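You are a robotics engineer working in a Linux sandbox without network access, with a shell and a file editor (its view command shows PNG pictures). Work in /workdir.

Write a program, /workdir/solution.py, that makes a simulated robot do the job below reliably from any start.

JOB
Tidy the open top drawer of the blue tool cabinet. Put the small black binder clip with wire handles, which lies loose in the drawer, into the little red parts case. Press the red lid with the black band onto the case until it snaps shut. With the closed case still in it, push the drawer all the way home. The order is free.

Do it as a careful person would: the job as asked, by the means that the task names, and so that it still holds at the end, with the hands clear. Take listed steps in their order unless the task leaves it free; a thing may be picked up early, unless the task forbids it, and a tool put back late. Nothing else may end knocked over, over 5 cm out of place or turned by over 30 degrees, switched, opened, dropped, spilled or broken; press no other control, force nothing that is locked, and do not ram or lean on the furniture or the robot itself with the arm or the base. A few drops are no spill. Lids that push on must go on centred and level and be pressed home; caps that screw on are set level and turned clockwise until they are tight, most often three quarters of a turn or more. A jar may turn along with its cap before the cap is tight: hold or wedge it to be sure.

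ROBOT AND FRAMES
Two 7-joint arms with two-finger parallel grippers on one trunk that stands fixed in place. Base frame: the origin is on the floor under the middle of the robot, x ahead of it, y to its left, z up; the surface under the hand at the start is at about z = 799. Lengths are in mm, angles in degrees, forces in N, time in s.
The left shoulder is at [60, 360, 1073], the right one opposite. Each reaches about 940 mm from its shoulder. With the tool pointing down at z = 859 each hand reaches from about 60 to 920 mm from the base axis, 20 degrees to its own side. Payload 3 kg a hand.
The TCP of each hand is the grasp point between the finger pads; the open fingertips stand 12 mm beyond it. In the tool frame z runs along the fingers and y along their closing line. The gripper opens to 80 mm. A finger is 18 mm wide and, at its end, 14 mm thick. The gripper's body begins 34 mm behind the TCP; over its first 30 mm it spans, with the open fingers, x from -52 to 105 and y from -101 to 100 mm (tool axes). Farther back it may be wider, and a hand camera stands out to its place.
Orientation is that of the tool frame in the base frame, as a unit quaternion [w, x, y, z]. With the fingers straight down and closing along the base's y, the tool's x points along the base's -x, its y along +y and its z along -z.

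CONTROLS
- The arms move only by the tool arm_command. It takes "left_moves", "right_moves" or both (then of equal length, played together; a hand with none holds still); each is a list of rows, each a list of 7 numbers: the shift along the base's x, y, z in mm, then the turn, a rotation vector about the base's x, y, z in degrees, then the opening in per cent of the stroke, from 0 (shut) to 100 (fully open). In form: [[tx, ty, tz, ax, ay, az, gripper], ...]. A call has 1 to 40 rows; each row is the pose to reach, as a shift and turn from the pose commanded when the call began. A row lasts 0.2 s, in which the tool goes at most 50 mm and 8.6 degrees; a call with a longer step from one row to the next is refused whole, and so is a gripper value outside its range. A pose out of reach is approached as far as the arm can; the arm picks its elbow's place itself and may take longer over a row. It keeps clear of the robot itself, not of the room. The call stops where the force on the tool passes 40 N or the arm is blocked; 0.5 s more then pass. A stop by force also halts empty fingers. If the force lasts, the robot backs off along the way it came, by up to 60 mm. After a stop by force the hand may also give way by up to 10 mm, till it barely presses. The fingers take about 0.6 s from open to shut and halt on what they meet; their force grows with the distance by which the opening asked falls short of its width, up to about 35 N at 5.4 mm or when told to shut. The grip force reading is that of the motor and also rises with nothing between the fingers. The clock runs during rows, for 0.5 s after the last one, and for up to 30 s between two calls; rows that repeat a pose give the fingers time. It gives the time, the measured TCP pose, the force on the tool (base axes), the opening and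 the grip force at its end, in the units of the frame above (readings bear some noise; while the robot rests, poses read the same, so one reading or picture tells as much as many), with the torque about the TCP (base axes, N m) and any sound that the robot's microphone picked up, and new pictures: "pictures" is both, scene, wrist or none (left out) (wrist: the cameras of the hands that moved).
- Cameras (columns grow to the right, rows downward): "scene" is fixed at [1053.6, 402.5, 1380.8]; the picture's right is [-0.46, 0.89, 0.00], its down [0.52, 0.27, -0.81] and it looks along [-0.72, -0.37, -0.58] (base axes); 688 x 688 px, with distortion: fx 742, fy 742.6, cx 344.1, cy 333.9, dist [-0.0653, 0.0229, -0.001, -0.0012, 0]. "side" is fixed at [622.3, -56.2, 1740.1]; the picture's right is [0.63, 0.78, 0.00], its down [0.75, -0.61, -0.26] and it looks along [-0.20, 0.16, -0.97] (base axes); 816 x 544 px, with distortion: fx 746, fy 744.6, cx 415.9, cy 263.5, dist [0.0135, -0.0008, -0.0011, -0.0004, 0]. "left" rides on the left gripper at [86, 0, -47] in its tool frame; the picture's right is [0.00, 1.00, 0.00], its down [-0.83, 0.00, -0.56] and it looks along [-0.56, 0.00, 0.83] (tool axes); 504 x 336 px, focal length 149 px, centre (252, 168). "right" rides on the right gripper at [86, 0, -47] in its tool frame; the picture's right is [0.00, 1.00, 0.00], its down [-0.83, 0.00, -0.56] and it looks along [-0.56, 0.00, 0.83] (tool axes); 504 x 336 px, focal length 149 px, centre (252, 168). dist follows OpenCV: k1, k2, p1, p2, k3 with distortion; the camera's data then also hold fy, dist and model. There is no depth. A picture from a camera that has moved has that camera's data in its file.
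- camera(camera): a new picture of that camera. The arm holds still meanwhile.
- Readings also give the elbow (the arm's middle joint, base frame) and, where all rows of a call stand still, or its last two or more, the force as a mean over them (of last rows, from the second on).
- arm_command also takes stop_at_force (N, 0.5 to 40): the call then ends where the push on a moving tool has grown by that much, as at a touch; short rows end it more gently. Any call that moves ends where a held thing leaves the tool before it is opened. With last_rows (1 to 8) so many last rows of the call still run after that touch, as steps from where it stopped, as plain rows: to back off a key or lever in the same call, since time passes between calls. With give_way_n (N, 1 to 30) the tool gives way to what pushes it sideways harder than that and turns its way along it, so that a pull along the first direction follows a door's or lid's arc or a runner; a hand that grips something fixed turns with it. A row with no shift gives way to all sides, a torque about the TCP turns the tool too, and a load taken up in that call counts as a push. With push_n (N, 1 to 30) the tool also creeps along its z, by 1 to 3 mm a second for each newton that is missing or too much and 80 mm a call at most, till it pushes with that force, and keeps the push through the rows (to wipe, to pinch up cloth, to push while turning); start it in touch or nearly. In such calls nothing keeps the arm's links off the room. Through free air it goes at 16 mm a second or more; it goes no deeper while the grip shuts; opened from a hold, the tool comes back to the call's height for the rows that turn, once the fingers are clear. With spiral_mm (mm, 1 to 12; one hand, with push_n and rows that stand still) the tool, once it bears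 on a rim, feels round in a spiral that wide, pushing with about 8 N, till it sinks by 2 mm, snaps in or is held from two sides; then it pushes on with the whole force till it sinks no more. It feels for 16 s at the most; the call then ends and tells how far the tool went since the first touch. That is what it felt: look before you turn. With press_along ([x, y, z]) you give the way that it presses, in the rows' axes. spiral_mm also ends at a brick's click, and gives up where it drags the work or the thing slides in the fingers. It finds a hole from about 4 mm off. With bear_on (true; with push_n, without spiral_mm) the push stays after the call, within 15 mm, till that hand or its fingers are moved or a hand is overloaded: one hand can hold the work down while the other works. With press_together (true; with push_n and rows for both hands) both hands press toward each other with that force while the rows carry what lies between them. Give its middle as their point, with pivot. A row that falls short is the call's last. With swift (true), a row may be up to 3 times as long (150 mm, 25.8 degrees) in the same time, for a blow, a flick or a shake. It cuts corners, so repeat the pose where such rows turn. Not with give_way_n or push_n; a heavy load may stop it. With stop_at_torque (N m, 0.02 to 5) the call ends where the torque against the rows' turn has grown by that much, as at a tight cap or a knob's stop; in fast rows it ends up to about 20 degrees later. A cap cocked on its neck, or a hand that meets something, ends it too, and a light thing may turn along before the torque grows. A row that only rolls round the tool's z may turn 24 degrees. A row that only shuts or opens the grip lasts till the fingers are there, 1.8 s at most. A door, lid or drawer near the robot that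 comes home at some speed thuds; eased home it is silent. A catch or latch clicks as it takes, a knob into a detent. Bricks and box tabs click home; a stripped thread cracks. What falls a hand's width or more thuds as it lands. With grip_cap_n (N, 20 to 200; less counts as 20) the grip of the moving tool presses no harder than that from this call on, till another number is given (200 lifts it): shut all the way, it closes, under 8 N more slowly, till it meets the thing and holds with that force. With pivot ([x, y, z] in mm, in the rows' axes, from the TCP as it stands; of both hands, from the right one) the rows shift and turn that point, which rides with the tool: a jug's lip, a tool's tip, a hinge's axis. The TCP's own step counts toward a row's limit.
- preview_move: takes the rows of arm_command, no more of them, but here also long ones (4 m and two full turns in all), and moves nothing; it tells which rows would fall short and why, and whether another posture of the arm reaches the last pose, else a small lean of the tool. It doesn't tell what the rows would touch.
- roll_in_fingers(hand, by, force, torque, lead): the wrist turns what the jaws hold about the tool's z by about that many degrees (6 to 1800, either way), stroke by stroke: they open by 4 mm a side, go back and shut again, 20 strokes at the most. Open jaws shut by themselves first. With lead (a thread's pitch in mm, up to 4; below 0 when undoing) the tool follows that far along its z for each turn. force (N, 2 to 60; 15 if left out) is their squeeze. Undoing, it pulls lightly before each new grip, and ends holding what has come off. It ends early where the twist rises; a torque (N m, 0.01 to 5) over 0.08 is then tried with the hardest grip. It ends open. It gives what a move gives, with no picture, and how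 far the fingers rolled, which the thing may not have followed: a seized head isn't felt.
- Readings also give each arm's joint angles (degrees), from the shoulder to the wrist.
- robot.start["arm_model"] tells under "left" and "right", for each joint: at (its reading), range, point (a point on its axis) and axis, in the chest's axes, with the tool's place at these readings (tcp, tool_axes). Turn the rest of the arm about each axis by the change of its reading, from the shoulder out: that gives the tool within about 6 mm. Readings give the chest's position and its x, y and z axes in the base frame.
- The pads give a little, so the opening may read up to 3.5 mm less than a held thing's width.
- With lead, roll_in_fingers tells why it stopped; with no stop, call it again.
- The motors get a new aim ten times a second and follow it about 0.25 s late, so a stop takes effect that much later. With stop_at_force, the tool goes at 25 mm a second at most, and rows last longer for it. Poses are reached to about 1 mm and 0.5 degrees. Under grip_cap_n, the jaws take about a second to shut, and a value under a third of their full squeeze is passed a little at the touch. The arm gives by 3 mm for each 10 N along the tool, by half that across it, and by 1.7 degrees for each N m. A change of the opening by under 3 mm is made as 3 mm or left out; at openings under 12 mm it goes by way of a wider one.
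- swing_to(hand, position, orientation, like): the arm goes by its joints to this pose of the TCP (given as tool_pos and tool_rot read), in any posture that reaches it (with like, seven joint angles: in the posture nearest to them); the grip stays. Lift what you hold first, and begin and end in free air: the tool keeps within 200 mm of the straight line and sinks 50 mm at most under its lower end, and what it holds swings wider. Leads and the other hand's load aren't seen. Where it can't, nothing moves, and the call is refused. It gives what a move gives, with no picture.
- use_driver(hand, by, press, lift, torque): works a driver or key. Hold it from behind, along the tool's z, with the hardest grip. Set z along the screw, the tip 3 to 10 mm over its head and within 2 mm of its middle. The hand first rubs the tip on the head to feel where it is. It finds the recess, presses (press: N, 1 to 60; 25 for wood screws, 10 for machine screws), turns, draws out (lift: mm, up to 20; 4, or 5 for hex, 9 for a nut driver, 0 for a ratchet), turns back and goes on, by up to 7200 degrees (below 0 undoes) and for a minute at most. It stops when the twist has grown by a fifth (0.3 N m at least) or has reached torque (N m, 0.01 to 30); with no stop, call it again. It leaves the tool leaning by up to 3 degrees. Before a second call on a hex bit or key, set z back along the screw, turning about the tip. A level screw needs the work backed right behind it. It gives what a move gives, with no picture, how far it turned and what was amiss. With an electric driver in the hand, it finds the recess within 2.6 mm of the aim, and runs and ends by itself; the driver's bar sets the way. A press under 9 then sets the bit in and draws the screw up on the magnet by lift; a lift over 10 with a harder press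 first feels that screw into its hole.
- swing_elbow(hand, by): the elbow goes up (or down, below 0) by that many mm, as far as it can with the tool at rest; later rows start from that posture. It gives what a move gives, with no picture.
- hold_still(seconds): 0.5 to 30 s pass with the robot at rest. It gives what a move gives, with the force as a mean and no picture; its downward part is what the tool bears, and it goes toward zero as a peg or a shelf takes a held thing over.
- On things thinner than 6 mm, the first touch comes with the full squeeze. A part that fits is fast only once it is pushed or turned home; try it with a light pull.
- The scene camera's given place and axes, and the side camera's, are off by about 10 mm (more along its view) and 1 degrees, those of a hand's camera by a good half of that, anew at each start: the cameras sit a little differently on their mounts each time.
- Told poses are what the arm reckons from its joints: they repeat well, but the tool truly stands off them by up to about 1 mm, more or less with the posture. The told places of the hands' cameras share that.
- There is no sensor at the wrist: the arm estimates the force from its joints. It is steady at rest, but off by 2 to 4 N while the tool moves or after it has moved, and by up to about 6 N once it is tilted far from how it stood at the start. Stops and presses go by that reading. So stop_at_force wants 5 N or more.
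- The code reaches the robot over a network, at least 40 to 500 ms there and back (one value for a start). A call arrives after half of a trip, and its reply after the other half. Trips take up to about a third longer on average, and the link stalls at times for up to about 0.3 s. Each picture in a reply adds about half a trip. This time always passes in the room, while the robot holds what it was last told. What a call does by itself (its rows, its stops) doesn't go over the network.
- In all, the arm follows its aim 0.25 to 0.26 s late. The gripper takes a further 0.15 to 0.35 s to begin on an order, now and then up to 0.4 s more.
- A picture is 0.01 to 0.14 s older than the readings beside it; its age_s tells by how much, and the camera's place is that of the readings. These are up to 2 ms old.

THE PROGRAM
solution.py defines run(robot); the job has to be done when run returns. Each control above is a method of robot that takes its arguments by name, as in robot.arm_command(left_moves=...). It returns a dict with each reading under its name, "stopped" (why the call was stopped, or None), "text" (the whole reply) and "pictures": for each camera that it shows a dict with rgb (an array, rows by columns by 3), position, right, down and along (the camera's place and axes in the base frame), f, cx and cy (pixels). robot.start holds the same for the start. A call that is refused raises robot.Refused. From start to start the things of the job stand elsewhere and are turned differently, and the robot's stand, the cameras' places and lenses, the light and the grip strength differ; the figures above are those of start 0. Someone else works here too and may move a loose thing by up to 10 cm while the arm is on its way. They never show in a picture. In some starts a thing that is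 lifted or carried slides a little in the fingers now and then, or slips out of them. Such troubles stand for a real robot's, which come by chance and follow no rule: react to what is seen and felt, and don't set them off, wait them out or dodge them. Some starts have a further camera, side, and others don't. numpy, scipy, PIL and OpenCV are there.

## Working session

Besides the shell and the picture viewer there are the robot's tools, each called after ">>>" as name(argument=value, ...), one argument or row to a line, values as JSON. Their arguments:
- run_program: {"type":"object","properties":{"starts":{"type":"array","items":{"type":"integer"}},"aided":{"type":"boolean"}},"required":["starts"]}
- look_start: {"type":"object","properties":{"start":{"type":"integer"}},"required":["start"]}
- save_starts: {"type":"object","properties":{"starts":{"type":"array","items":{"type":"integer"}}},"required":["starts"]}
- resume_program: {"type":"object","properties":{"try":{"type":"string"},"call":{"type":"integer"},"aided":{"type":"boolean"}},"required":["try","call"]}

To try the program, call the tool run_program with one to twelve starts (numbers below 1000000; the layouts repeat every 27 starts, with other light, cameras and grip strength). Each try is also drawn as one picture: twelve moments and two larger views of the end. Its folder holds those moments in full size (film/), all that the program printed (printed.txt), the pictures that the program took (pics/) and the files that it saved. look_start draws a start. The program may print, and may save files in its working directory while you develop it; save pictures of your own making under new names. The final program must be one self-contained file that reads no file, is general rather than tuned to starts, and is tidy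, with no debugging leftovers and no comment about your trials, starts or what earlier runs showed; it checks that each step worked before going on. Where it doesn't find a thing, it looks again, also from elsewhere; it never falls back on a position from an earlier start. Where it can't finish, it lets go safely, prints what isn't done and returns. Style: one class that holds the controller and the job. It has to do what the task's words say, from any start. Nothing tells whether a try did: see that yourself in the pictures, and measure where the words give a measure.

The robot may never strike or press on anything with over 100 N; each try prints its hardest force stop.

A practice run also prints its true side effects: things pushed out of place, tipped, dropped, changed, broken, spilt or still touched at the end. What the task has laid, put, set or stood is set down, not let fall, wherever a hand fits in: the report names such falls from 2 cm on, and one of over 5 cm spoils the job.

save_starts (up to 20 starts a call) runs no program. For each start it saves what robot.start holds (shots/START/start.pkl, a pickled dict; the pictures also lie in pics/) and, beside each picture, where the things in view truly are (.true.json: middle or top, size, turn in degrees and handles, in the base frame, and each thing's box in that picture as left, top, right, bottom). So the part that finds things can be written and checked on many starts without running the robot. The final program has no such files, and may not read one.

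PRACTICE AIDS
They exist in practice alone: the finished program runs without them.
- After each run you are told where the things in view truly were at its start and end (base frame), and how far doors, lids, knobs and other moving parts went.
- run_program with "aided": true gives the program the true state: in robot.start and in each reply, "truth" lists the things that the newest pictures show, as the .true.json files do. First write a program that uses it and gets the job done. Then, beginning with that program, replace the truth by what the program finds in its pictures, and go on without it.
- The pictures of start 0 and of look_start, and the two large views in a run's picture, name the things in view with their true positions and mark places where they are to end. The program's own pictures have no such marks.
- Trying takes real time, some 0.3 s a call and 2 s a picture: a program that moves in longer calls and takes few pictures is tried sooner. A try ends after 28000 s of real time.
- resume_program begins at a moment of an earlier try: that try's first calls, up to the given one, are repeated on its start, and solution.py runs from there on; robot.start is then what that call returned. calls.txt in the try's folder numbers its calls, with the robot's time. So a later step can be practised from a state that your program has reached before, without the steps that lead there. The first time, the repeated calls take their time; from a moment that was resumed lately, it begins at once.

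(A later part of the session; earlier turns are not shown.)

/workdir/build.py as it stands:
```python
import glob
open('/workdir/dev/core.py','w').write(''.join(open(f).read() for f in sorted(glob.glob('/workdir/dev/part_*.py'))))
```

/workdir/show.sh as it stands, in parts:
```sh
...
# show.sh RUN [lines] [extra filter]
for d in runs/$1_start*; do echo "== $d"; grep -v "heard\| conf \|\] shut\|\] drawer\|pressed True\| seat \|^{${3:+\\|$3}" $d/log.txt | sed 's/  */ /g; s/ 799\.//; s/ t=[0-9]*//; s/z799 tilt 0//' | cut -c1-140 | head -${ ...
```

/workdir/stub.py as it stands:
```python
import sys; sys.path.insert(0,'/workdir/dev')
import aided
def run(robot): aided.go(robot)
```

```bash
cd /workdir; cp dev/core.py solution.py; grep -av "heard\|shares" runs/052_start26/log.txt | sed 's/  */ /g; s/ 799\.//; s/ t=[0-9]*//; s/z799 tilt 0//' | cut -c1-140 | sed -n '5,40p'
```

```text
[43] surveyed [297.6 -50.4 0. -0.1] 313 11 home [114.7 40. 41.2]
[43] drag clip [137.5 201. 92. ] left [119.6 204.5 818.9 -45. 15. 0. ] open 0.0 by [ 17.4 -98.5 0. ]
[45] conf clip ['0.46', '0.37', '0.37'] err [ 1 -1 1] 
 [46] !! stopped in row 2 (left hand): the force on the tool passed its limit at 42 N (the readings are from after the stop); the commanded
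Setback: the left hand met something in its way
[50] drag clip [137.5 201. 92. ] left [123.5 200.5 817. 45. 0. 0. ] open 0.0 by [ 17.4 -98.5 0. ]
[52] conf clip ['0.37', '0.38', '0.37'] err [ 0 -1 1] 
 [53] !! stopped in row 3 (left hand): the force on the tool passed its limit at 40 N (the readings are from after the stop); the commanded
Setback: the left hand met something in its way
[57] drag clip [137.5 201. 92. ] left [123.5 200.5 817. 60. 0. 0. ] open 0.0 by [ 17.4 -98.5 0. ]
[59] conf clip ['0.37', '0.42', '0.42'] err [-1 -1 1] 
 [60] !! stopped in row 2 (left hand): the force on the tool passed its limit at 40 N (the readings are from after the stop); the commanded
Setback: the left hand met something in its way
Not done: putting the clip into the case, snapping the lid shut, leaving the shut case in its place, pushing the drawer home
```

```bash
cd /workdir; cp dev/core.py final_052.py; cp stub.py solution.py
```

```text
(no output)
```

>>> run_program(
  starts=[2700,2702,2705,2706,2707,2708,2709,2711,2713,2714,2715,2716],
  aided=true,
)

```text
start 2700: the program ran to its end; ended at 287 s after 138 calls; force stops 0; side effects: none; picture: runs/053_start2700/film.png
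truly, at the start (base frame, mm): binder clip middle [525.0, 198.0, 807.0], turned -166.0 degrees; red fuse case middle [736.0, 120.0, 819.0], turned -170.0 degrees; top tool cabinet drawer middle [531.0, 105.0, 841.0], slid to 330.0 (shut 0.0, open 375.0); lab oven heat dial middle [558.0, -148.0, 1032.0], turned to 0.0 degrees (shut 0.0, open 270.0); fuse case lid middle [445.0, -21.0, 806.0], turned 45.0 degrees; lab oven door middle [681.0, -49.0, 1315.0], turned to 0.0 degrees (shut 0.0, open 110.0)
truly, at the end (base frame, mm): red fuse case middle [982.0, -131.0, 819.0], turned -169.0 degrees; top tool cabinet drawer middle [764.0, -128.0, 841.0], slid to 0.0 (shut 0.0, open 375.0); lab oven heat dial middle [558.0, -148.0, 1032.0], turned to 0.0 degrees (shut 0.0, open 270.0); second tool cabinet drawer middle [764.0, -128.0, 694.0], slid to 0.0 (shut 0.0, open 375.0); lab oven door middle [681.0, -49.0, 1315.0], turned to 0.0 degrees (shut 0.0, open 110.0); fuse case lid middle [982.0, -131.0, 846.0], turned 11.0 degrees; third tool cabinet drawer middle [764.0, -128.0, 547.0], slid to 0.0 (shut 0.0, open 375.0)
truly, parts that move: top tool cabinet drawer slides from 0 (shut) to 375 (open) mm: 330 at the start, -0 to 369.1 on the way, 0 at the end; lab oven heat dial turns from 0 (shut) to 270 (open) degrees: 0 at the start, 0 to 0 on the way, 0 at the end; lab oven door turns from 0 (shut) to 110 (open) degrees: 0 at the start, 0 to 0 on the way, 0 at the end; second tool cabinet drawer slides from 0 (shut) to 375 (open) mm: 0 at the start, 0 to 0 on the way, 0 at the end; third tool cabinet drawer slides from 0 (shut) to 375 (open) mm: 0 at the start, 0 to 0 on the way, 0 at the end
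The job is done. | setbacks 0 leant 0 cpu 40 s

start 2702: the program ran to its end; ended at 230 s after 107 calls; force stops 0; side effects: none; picture: runs/053_start2702/film.png
truly, at the start (base frame, mm): binder clip middle [448.0, -38.0, 807.0], turned -40.0 degrees; red fuse case middle [605.0, 55.0, 819.0], turned 124.0 degrees; top tool cabinet drawer middle [451.0, -100.0, 841.0], slid to 330.0 (shut 0.0, open 375.0); lab oven heat dial middle [649.0, -260.0, 1032.0], turned to -0.0 degrees (shut 0.0, open 270.0); fuse case lid middle [480.0, -250.0, 806.0], turned 90.0 degrees; lab oven door middle [666.0, -103.0, 1315.0], turned to 0.0 degrees (shut 0.0, open 110.0)
truly, at the end (base frame, mm): binder clip middle [938.0, 51.0, 811.0], turned 27.0 degrees; red fuse case middle [939.0, 55.0, 819.0], turned 123.0 degrees; top tool cabinet drawer middle [781.0, -100.0, 841.0], slid to 0.0 (shut 0.0, open 375.0); lab oven heat dial middle [649.0, -260.0, 1032.0], turned to -0.0 degrees (shut 0.0, open 270.0); second tool cabinet drawer middle [781.0, -100.0, 694.0], slid to 0.0 (shut 0.0, open 375.0); fuse case lid middle [939.0, 55.0, 846.0], turned 123.0 degrees; lab oven door middle [666.0, -103.0, 1315.0], turned to 0.0 degrees (shut 0.0, open 110.0); third tool cabinet drawer middle [781.0, -100.0, 547.0], slid to 0.0 (shut 0.0, open 375.0)
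truly, parts that move: top tool cabinet drawer slides from 0 (shut) to 375 (open) mm: 330 at the start, 0 to 370.1 on the way, 0 at the end; lab oven heat dial turns from 0 (shut) to 270 (open) degrees: -0 at the start, -0 to -0 on the way, -0 at the end; lab oven door turns from 0 (shut) to 110 (open) degrees: 0 at the start, 0 to 0 on the way, 0 at the end; second tool cabinet drawer slides from 0 (shut) to 375 (open) mm: 0 at the start, 0 to 0 on the way, 0 at the end; third tool cabinet drawer slides from 0 (shut) to 375 (open) mm: 0 at the start, 0 to 0 on the way, 0 at the end
The job is done. | setbacks 0 leant 0 cpu 28 s

start 2705: the program ran to its end; ended at 248 s after 130 calls; force stops 0; side effects: none; picture: runs/053_start2705/film.png
truly, at the start (base frame, mm): binder clip middle [437.0, 177.0, 807.0], turned -160.0 degrees; red fuse case middle [643.0, -163.0, 819.0], turned -108.0 degrees; top tool cabinet drawer middle [501.0, 50.0, 841.0], slid to 330.0 (shut 0.0, open 375.0); lab oven door middle [716.0, 47.0, 1315.0], turned to 0.0 degrees (shut 0.0, open 110.0); lab oven heat dial middle [699.0, -110.0, 1032.0], turned to -0.0 degrees (shut 0.0, open 270.0); fuse case lid middle [530.0, -100.0, 806.0], turned 90.0 degrees
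truly, at the end (base frame, mm): red fuse case middle [972.0, -164.0, 819.0], turned -107.0 degrees; top tool cabinet drawer middle [831.0, 50.0, 841.0], slid to 0.0 (shut 0.0, open 375.0); lab oven heat dial middle [699.0, -110.0, 1032.0], turned to -0.0 degrees (shut 0.0, open 270.0); second tool cabinet drawer middle [831.0, 50.0, 694.0], slid to 0.0 (shut 0.0, open 375.0); lab oven door middle [716.0, 47.0, 1315.0], turned to 0.0 degrees (shut 0.0, open 110.0); fuse case lid middle [972.0, -164.0, 846.0], turned 73.0 degrees; third tool cabinet drawer middle [831.0, 50.0, 547.0], slid to 0.0 (shut 0.0, open 375.0)
truly, parts that move: top tool cabinet drawer slides from 0 (shut) to 375 (open) mm: 330 at the start, -0 to 370.9 on the way, 0 at the end; lab oven door turns from 0 (shut) to 110 (open) degrees: 0 at the start, 0 to 0 on the way, 0 at the end; lab oven heat dial turns from 0 (shut) to 270 (open) degrees: -0 at the start, -0 to -0 on the way, -0 at the end; second tool cabinet drawer slides from 0 (shut) to 375 (open) mm: 0 at the start, 0 to 0 on the way, 0 at the end; third tool cabinet drawer slides from 0 (shut) to 375 (open) mm: 0 at the start, 0 to 0 on the way, 0 at the end
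The job is done. | setbacks 0 leant 0 cpu 38 s

start 2706: the program ran to its end; ended at 215 s after 99 calls; force stops 0; side effects: none; picture: runs/053_start2706/film.png
truly, at the start (base frame, mm): binder clip middle [593.0, 95.0, 807.0], turned -133.0 degrees; red fuse case middle [471.0, 88.0, 819.0], turned 35.0 degrees; top tool cabinet drawer middle [531.0, 36.0, 841.0], slid to 330.0 (shut 0.0, open 375.0); lab oven heat dial middle [784.0, 63.0, 1032.0], turned to 0.0 degrees (shut 0.0, open 270.0); lab oven door middle [686.0, 186.0, 1315.0], turned to 0.0 degrees (shut 0.0, open 110.0); fuse case lid middle [658.0, -49.0, 806.0], turned 135.0 degrees
truly, at the end (base frame, mm): red fuse case middle [706.0, 320.0, 819.0], turned 34.0 degrees; top tool cabinet drawer middle [764.0, 269.0, 841.0], slid to 0.0 (shut 0.0, open 375.0); lab oven heat dial middle [784.0, 63.0, 1032.0], turned to 0.0 degrees (shut 0.0, open 270.0); fuse case lid middle [706.0, 320.0, 846.0], turned 35.0 degrees; second tool cabinet drawer middle [764.0, 269.0, 694.0], slid to 0.0 (shut 0.0, open 375.0); lab oven door middle [686.0, 186.0, 1315.0], turned to 0.0 degrees (shut 0.0, open 110.0); third tool cabinet drawer middle [764.0, 269.0, 547.0], slid to 0.0 (shut 0.0, open 375.0)
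truly, parts that move: top tool cabinet drawer slides from 0 (shut) to 375 (open) mm: 330 at the start, -0 to 330 on the way, 0 at the end; lab oven heat dial turns from 0 (shut) to 270 (open) degrees: 0 at the start, 0 to 0 on the way, 0 at the end; lab oven door turns from 0 (shut) to 110 (open) degrees: 0 at the start, 0 to 0 on the way, 0 at the end; second tool cabinet drawer slides from 0 (shut) to 375 (open) mm: 0 at the start, 0 to 0 on the way, 0 at the end; third tool cabinet drawer slides from 0 (shut) to 375 (open) mm: 0 at the start, 0 to 0 on the way, 0 at the end
The job is done. | setbacks 0 leant 0 cpu 30 s

start 2707: the program ran to its end; ended at 314 s after 150 calls; force stops 0; side effects: none; picture: runs/053_start2707/film.png
truly, at the start (base frame, mm): binder clip middle [368.0, 100.0, 807.0], turned 89.0 degrees; red fuse case middle [544.0, 211.0, 819.0], turned 105.0 degrees; top tool cabinet drawer middle [602.0, -35.0, 841.0], slid to 330.0 (shut 0.0, open 375.0); lab oven heat dial middle [855.0, -8.0, 1032.0], turned to -0.0 degrees (shut 0.0, open 270.0); fuse case lid middle [728.0, -120.0, 806.0], turned 135.0 degrees; lab oven door middle [756.0, 115.0, 1315.0], turned to 0.0 degrees (shut 0.0, open 110.0)
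truly, at the end (base frame, mm): red fuse case middle [778.0, 446.0, 819.0], turned 104.0 degrees; top tool cabinet drawer middle [835.0, 199.0, 841.0], slid to 0.0 (shut 0.0, open 375.0); lab oven heat dial middle [855.0, -8.0, 1032.0], turned to -0.0 degrees (shut 0.0, open 270.0); second tool cabinet drawer middle [835.0, 199.0, 694.0], slid to 0.0 (shut 0.0, open 375.0); lab oven door middle [756.0, 115.0, 1315.0], turned to 0.0 degrees (shut 0.0, open 110.0); fuse case lid middle [778.0, 446.0, 846.0], turned -75.0 degrees; third tool cabinet drawer middle [835.0, 199.0, 547.0], slid to 0.0 (shut 0.0, open 375.0)
truly, parts that move: top tool cabinet drawer slides from 0 (shut) to 375 (open) mm: 330 at the start, 0 to 369.4 on the way, 0 at the end; lab oven heat dial turns from 0 (shut) to 270 (open) degrees: -0 at the start, -0 to -0 on the way, -0 at the end; lab oven door turns from 0 (shut) to 110 (open) degrees: 0 at the start, 0 to 0 on the way, 0 at the end; second tool cabinet drawer slides from 0 (shut) to 375 (open) mm: 0 at the start, 0 to 0 on the way, 0 at the end; third tool cabinet drawer slides from 0 (shut) to 375 (open) mm: 0 at the start, 0 to 0 on the way, 0 at the end
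The job is done. | setbacks 0 leant 0 cpu 41 s

start 2708: the program ran to its end; ended at 263 s after 137 calls; force stops 0; side effects: none; picture: runs/053_start2708/film.png
truly, at the start (base frame, mm): binder clip middle [657.0, 65.0, 807.0], turned 111.0 degrees; red fuse case middle [548.0, 142.0, 819.0], turned -147.0 degrees; top tool cabinet drawer middle [551.0, -100.0, 841.0], slid to 330.0 (shut 0.0, open 375.0); lab oven heat dial middle [749.0, -260.0, 1032.0], turned to -0.0 degrees (shut 0.0, open 270.0); lab oven door middle [766.0, -103.0, 1315.0], turned to 0.0 degrees (shut 0.0, open 110.0); fuse case lid middle [580.0, -250.0, 806.0], turned 90.0 degrees
truly, at the end (base frame, mm): red fuse case middle [886.0, 119.0, 819.0], turned -139.0 degrees; top tool cabinet drawer middle [881.0, -100.0, 841.0], slid to 0.0 (shut 0.0, open 375.0); lab oven heat dial middle [749.0, -260.0, 1032.0], turned to -0.0 degrees (shut 0.0, open 270.0); second tool cabinet drawer middle [881.0, -100.0, 694.0], slid to 0.0 (shut 0.0, open 375.0); fuse case lid middle [886.0, 119.0, 846.0], turned -139.0 degrees; lab oven door middle [766.0, -103.0, 1315.0], turned to 0.0 degrees (shut 0.0, open 110.0); third tool cabinet drawer middle [881.0, -100.0, 547.0], slid to 0.0 (shut 0.0, open 375.0)
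truly, parts that move: top tool cabinet drawer slides from 0 (shut) to 375 (open) mm: 330 at the start, 0 to 330 on the way, 0 at the end; lab oven heat dial turns from 0 (shut) to 270 (open) degrees: -0 at the start, -0 to -0 on the way, -0 at the end; lab oven door turns from 0 (shut) to 110 (open) degrees: 0 at the start, 0 to 0 on the way, 0 at the end; third tool cabinet drawer slides from 0 (shut) to 375 (open) mm: 0 at the start, 0 to 0 on the way, 0 at the end; second tool cabinet drawer slides from 0 (shut) to 375 (open) mm: 0 at the start, 0 to 0 on the way, 0 at the end
The job is done. | setbacks 1 leant 0 cpu 35 s

start 2709: the program ran to its end; ended at 270 s after 143 calls; force stops 0; side effects: none; picture: runs/053_start2709/film.png
truly, at the start (base frame, mm): binder clip middle [716.0, 92.0, 807.0], turned 170.0 degrees; red fuse case middle [665.0, 291.0, 819.0], turned -84.0 degrees; top tool cabinet drawer middle [531.0, 105.0, 841.0], slid to 330.0 (shut 0.0, open 375.0); lab oven heat dial middle [558.0, -148.0, 1032.0], turned to -0.0 degrees (shut 0.0, open 270.0); lab oven door middle [681.0, -49.0, 1315.0], turned to 0.0 degrees (shut 0.0, open 110.0); fuse case lid middle [445.0, -21.0, 806.0], turned 45.0 degrees
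truly, at the end (base frame, mm): red fuse case middle [903.0, 55.0, 819.0], turned -85.0 degrees; top tool cabinet drawer middle [764.0, -128.0, 841.0], slid to 0.0 (shut 0.0, open 375.0); fuse case lid middle [903.0, 55.0, 846.0], turned -85.0 degrees; lab oven heat dial middle [558.0, -148.0, 1032.0], turned to -0.0 degrees (shut 0.0, open 270.0); second tool cabinet drawer middle [764.0, -128.0, 694.0], slid to 0.0 (shut 0.0, open 375.0); lab oven door middle [681.0, -49.0, 1315.0], turned to 0.0 degrees (shut 0.0, open 110.0); third tool cabinet drawer middle [764.0, -128.0, 547.0], slid to 0.0 (shut 0.0, open 375.0)
truly, parts that move: top tool cabinet drawer slides from 0 (shut) to 375 (open) mm: 330 at the start, 0 to 330 on the way, 0 at the end; lab oven heat dial turns from 0 (shut) to 270 (open) degrees: -0 at the start, -0 to -0 on the way, -0 at the end; lab oven door turns from 0 (shut) to 110 (open) degrees: 0 at the start, 0 to 0 on the way, 0 at the end; second tool cabinet drawer slides from 0 (shut) to 375 (open) mm: 0 at the start, 0 to 0 on the way, 0 at the end; third tool cabinet drawer slides from 0 (shut) to 375 (open) mm: 0 at the start, 0 to 0 on the way, 0 at the end
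The job is done. | setbacks 2 leant 0 cpu 42 s

start 2711: the program ran to its end; ended at 208 s after 96 calls; force stops 0; side effects: none; picture: runs/053_start2711/film.png
truly, at the start (base frame, mm): binder clip middle [806.0, 110.0, 807.0], turned 128.0 degrees; red fuse case middle [686.0, 35.0, 819.0], turned -48.0 degrees; top tool cabinet drawer middle [602.0, 35.0, 841.0], slid to 330.0 (shut 0.0, open 375.0); lab oven heat dial middle [629.0, -219.0, 1032.0], turned to 0.0 degrees (shut 0.0, open 270.0); lab oven door middle [752.0, -120.0, 1315.0], turned to 0.0 degrees (shut 0.0, open 110.0); fuse case lid middle [516.0, -92.0, 806.0], turned 45.0 degrees
truly, at the end (base frame, mm): red fuse case middle [921.0, -201.0, 819.0], turned -48.0 degrees; top tool cabinet drawer middle [835.0, -199.0, 841.0], slid to 0.0 (shut 0.0, open 375.0); lab oven heat dial middle [629.0, -219.0, 1032.0], turned to 0.0 degrees (shut 0.0, open 270.0); fuse case lid middle [921.0, -201.0, 846.0], turned 132.0 degrees; second tool cabinet drawer middle [835.0, -199.0, 694.0], slid to 0.0 (shut 0.0, open 375.0); lab oven door middle [752.0, -120.0, 1315.0], turned to 0.0 degrees (shut 0.0, open 110.0); third tool cabinet drawer middle [835.0, -199.0, 547.0], slid to 0.0 (shut 0.0, open 375.0)
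truly, parts that move: top tool cabinet drawer slides from 0 (shut) to 375 (open) mm: 330 at the start, 0 to 330 on the way, 0 at the end; lab oven heat dial turns from 0 (shut) to 270 (open) degrees: 0 at the start, 0 to 0 on the way, 0 at the end; lab oven door turns from 0 (shut) to 110 (open) degrees: 0 at the start, 0 to 0 on the way, 0 at the end; second tool cabinet drawer slides from 0 (shut) to 375 (open) mm: 0 at the start, 0 to 0 on the way, 0 at the end; third tool cabinet drawer slides from 0 (shut) to 375 (open) mm: 0 at the start, 0 to 0 on the way, 0 at the end
The job is done. | setbacks 0 leant 0 cpu 29 s

start 2713: the program ran to its end; ended at 241 s after 128 calls; force stops 0; side effects: none; picture: runs/053_start2713/film.png
truly, at the start (base frame, mm): binder clip middle [542.0, 114.0, 807.0], turned -177.0 degrees; red fuse case middle [702.0, 125.0, 819.0], turned 5.0 degrees; top tool cabinet drawer middle [551.0, 0.0, 841.0], slid to 330.0 (shut 0.0, open 375.0); lab oven heat dial middle [749.0, -160.0, 1032.0], turned to 0.0 degrees (shut 0.0, open 270.0); fuse case lid middle [580.0, -150.0, 806.0], turned 90.0 degrees; lab oven door middle [766.0, -3.0, 1315.0], turned to 0.0 degrees (shut 0.0, open 110.0)
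truly, at the end (base frame, mm): red fuse case middle [1034.0, 124.0, 819.0], turned 5.0 degrees; top tool cabinet drawer middle [881.0, 0.0, 841.0], slid to 0.0 (shut 0.0, open 375.0); lab oven heat dial middle [749.0, -160.0, 1032.0], turned to 0.0 degrees (shut 0.0, open 270.0); second tool cabinet drawer middle [881.0, 0.0, 694.0], slid to 0.0 (shut 0.0, open 375.0); fuse case lid middle [1034.0, 124.0, 846.0], turned -175.0 degrees; lab oven door middle [766.0, -3.0, 1315.0], turned to 0.0 degrees (shut 0.0, open 110.0); third tool cabinet drawer middle [881.0, 0.0, 547.0], slid to 0.0 (shut 0.0, open 375.0)
truly, parts that move: top tool cabinet drawer slides from 0 (shut) to 375 (open) mm: 330 at the start, 0 to 369.1 on the way, 0 at the end; lab oven heat dial turns from 0 (shut) to 270 (open) degrees: 0 at the start, 0 to 0 on the way, 0 at the end; lab oven door turns from 0 (shut) to 110 (open) degrees: 0 at the start, 0 to 0 on the way, 0 at the end; second tool cabinet drawer slides from 0 (shut) to 375 (open) mm: 0 at the start, 0 to 0 on the way, 0 at the end; third tool cabinet drawer slides from 0 (shut) to 375 (open) mm: 0 at the start, 0 to 0 on the way, 0 at the end
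The job is done. | setbacks 0 leant 0 cpu 37 s

start 2714: the program ran to its end; ended at 219 s after 99 calls; force stops 0; side effects: none; picture: runs/053_start2714/film.png
truly, at the start (base frame, mm): binder clip middle [805.0, 58.0, 807.0], turned -69.0 degrees; red fuse case middle [671.0, 35.0, 819.0], turned 10.0 degrees; top tool cabinet drawer middle [602.0, 35.0, 841.0], slid to 330.0 (shut 0.0, open 375.0); lab oven heat dial middle [629.0, -218.0, 1032.0], turned to -0.0 degrees (shut 0.0, open 270.0); lab oven door middle [752.0, -120.0, 1315.0], turned to 0.0 degrees (shut 0.0, open 110.0); fuse case lid middle [516.0, -92.0, 806.0], turned 45.0 degrees
truly, at the end (base frame, mm): red fuse case middle [908.0, -204.0, 819.0], turned 11.0 degrees; top tool cabinet drawer middle [835.0, -199.0, 841.0], slid to 0.0 (shut 0.0, open 375.0); lab oven heat dial middle [629.0, -218.0, 1032.0], turned to -0.0 degrees (shut 0.0, open 270.0); fuse case lid middle [908.0, -204.0, 846.0], turned 10.0 degrees; second tool cabinet drawer middle [835.0, -199.0, 694.0], slid to 0.0 (shut 0.0, open 375.0); lab oven door middle [752.0, -120.0, 1315.0], turned to 0.0 degrees (shut 0.0, open 110.0); third tool cabinet drawer middle [835.0, -199.0, 547.0], slid to 0.0 (shut 0.0, open 375.0)
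truly, parts that move: top tool cabinet drawer slides from 0 (shut) to 375 (open) mm: 330 at the start, 0 to 330 on the way, 0 at the end; lab oven heat dial turns from 0 (shut) to 270 (open) degrees: -0 at the start, -0 to -0 on the way, -0 at the end; lab oven door turns from 0 (shut) to 110 (open) degrees: 0 at the start, 0 to 0 on the way, 0 at the end; second tool cabinet drawer slides from 0 (shut) to 375 (open) mm: 0 at the start, 0 to 0 on the way, 0 at the end; third tool cabinet drawer slides from 0 (shut) to 375 (open) mm: 0 at the start, 0 to 0 on the way, 0 at the end
The job is done. | setbacks 0 leant 0 cpu 28 s

start 2715: the program ran to its end; ended at 353 s after 193 calls; force stops 0; side effects: none; picture: runs/053_start2715/film.png
truly, at the start (base frame, mm): binder clip middle [759.0, 157.0, 807.0], turned -100.0 degrees; red fuse case middle [442.0, 74.0, 819.0], turned 88.0 degrees; top tool cabinet drawer middle [496.0, 70.0, 841.0], slid to 330.0 (shut 0.0, open 375.0); lab oven heat dial middle [523.0, -183.0, 1032.0], turned to -0.0 degrees (shut 0.0, open 270.0); lab oven door middle [646.0, -85.0, 1315.0], turned to 0.0 degrees (shut 0.0, open 110.0); fuse case lid middle [410.0, -57.0, 806.0], turned 45.0 degrees
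truly, at the end (base frame, mm): red fuse case middle [685.0, -171.0, 819.0], turned 87.0 degrees; top tool cabinet drawer middle [729.0, -163.0, 841.0], slid to 0.0 (shut 0.0, open 375.0); lab oven heat dial middle [523.0, -183.0, 1032.0], turned to -0.0 degrees (shut 0.0, open 270.0); fuse case lid middle [685.0, -171.0, 846.0], turned 87.0 degrees; second tool cabinet drawer middle [729.0, -163.0, 694.0], slid to 0.0 (shut 0.0, open 375.0); lab oven door middle [646.0, -85.0, 1315.0], turned to 0.0 degrees (shut 0.0, open 110.0); third tool cabinet drawer middle [729.0, -163.0, 547.0], slid to 0.0 (shut 0.0, open 375.0)
truly, parts that move: top tool cabinet drawer slides from 0 (shut) to 375 (open) mm: 330 at the start, 0 to 370.9 on the way, 0 at the end; lab oven heat dial turns from 0 (shut) to 270 (open) degrees: -0 at the start, -0 to -0 on the way, -0 at the end; lab oven door turns from 0 (shut) to 110 (open) degrees: 0 at the start, 0 to 0 on the way, 0 at the end; second tool cabinet drawer slides from 0 (shut) to 375 (open) mm: 0 at the start, 0 to 0 on the way, 0 at the end; third tool cabinet drawer slides from 0 (shut) to 375 (open) mm: 0 at the start, 0 to 0 on the way, 0 at the end
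The job is done. | setbacks 1 leant 0 cpu 56 s

start 2716: the program ran to its end; ended at 243 s after 121 calls; force stops 0; side effects: none; picture: runs/053_start2716/film.png
truly, at the start (base frame, mm): binder clip middle [550.0, 21.0, 807.0], turned 69.0 degrees; red fuse case middle [707.0, -81.0, 819.0], turned -44.0 degrees; top tool cabinet drawer middle [602.0, 35.0, 841.0], slid to 330.0 (shut 0.0, open 375.0); lab oven heat dial middle [629.0, -219.0, 1032.0], turned to 0.0 degrees (shut 0.0, open 270.0); lab oven door middle [752.0, -120.0, 1315.0], turned to 0.0 degrees (shut 0.0, open 110.0); fuse case lid middle [516.0, -92.0, 806.0], turned 45.0 degrees
truly, at the end (base frame, mm): red fuse case middle [943.0, -316.0, 819.0], turned -44.0 degrees; top tool cabinet drawer middle [835.0, -199.0, 841.0], slid to 0.0 (shut 0.0, open 375.0); lab oven heat dial middle [629.0, -219.0, 1032.0], turned to 0.0 degrees (shut 0.0, open 270.0); second tool cabinet drawer middle [835.0, -199.0, 694.0], slid to 0.0 (shut 0.0, open 375.0); fuse case lid middle [943.0, -316.0, 846.0], turned 136.0 degrees; lab oven door middle [752.0, -120.0, 1315.0], turned to 0.0 degrees (shut 0.0, open 110.0); third tool cabinet drawer middle [835.0, -199.0, 547.0], slid to 0.0 (shut 0.0, open 375.0)
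truly, parts that move: top tool cabinet drawer slides from 0 (shut) to 375 (open) mm: 330 at the start, 0 to 330 on the way, 0 at the end; lab oven heat dial turns from 0 (shut) to 270 (open) degrees: 0 at the start, 0 to 0 on the way, 0 at the end; lab oven door turns from 0 (shut) to 110 (open) degrees: 0 at the start, 0 to 0 on the way, 0 at the end; second tool cabinet drawer slides from 0 (shut) to 375 (open) mm: 0 at the start, 0 to 0 on the way, 0 at the end; third tool cabinet drawer slides from 0 (shut) to 375 (open) mm: 0 at the start, 0 to 0 on the way, 0 at the end
The job is done. | setbacks 1 leant 0 cpu 35 s
```

```bash
cd /workdir; ls; python3 build.py; cmp dev/core.py final_052.py && echo same; wc -l dev/core.py; cat solution.py | head -20
```

```text
build.py
dev
dev_bak1
dev_bak2
dev_bak3
dev_bak4
dev_bak5
drop_stub.py
ds.py
e1.py
e2.py
e3.py
e4.py
e5.py
e6.py
e7.py
ed.py
fake.py
final_042.py
final_052.py
grain.pkl
he3.npy
knock_stub.py
mont.py
mounts.pkl
moves.pkl
noside_stub.py
o1.txt
o2.txt
o36.txt
o57.pkl
o60a.txt
o64a.txt
o64b.txt
o67a.pkl
o72.pkl
o76.pkl
pics
res.sh
runs
shots
show.sh
solution.py
start0
stub.py
summ.py
t1.py
t10.py
t11.py
t12.py
t13.py
t14.py
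t2.py
t20.py
t21.py
t22.py
t23.py
t24.py
t25.py
t26.py
t27.py
t28.py
t29.py
t3.py
t30.py
t31.py
t32.py
t33.py
t34.py
t35.py
t36.py
t37.py
t38.py
t39.py
t4.py
t40.py
t41.py
t42.py
t43.py
t44.py
t45.py
t46.py
t47.py
t48.py
t49.py
t5.py
t50.py
t51.py
t52.py
t53.py
t54.py
t55.py
t56.py
t57.py
t58.py
t59.py
t6.py
t60.py
t61.py
t62.py
t63.py
t64.py
t65.py
t66.py
t67.py
t68.py
t69.py
t7.py
t70.py
t71.py
t72.py
t73.py
t74.py
t75.py
t76.py
t77.py
t78.py
t79.py
t8.py
t80.py
t81.py
t82.py
t9.py
viz
same
1860 dev/core.py
import sys; sys.path.insert(0,'/workdir/dev')
import aided
def run(robot): aided.go(robot)
```

```bash
cd /workdir; python3 t78.py 1.0 053 2>&1 | tail -40
```

```text
12 least room percentiles [3.3 3.8 4.2 6.1 8.2]
```

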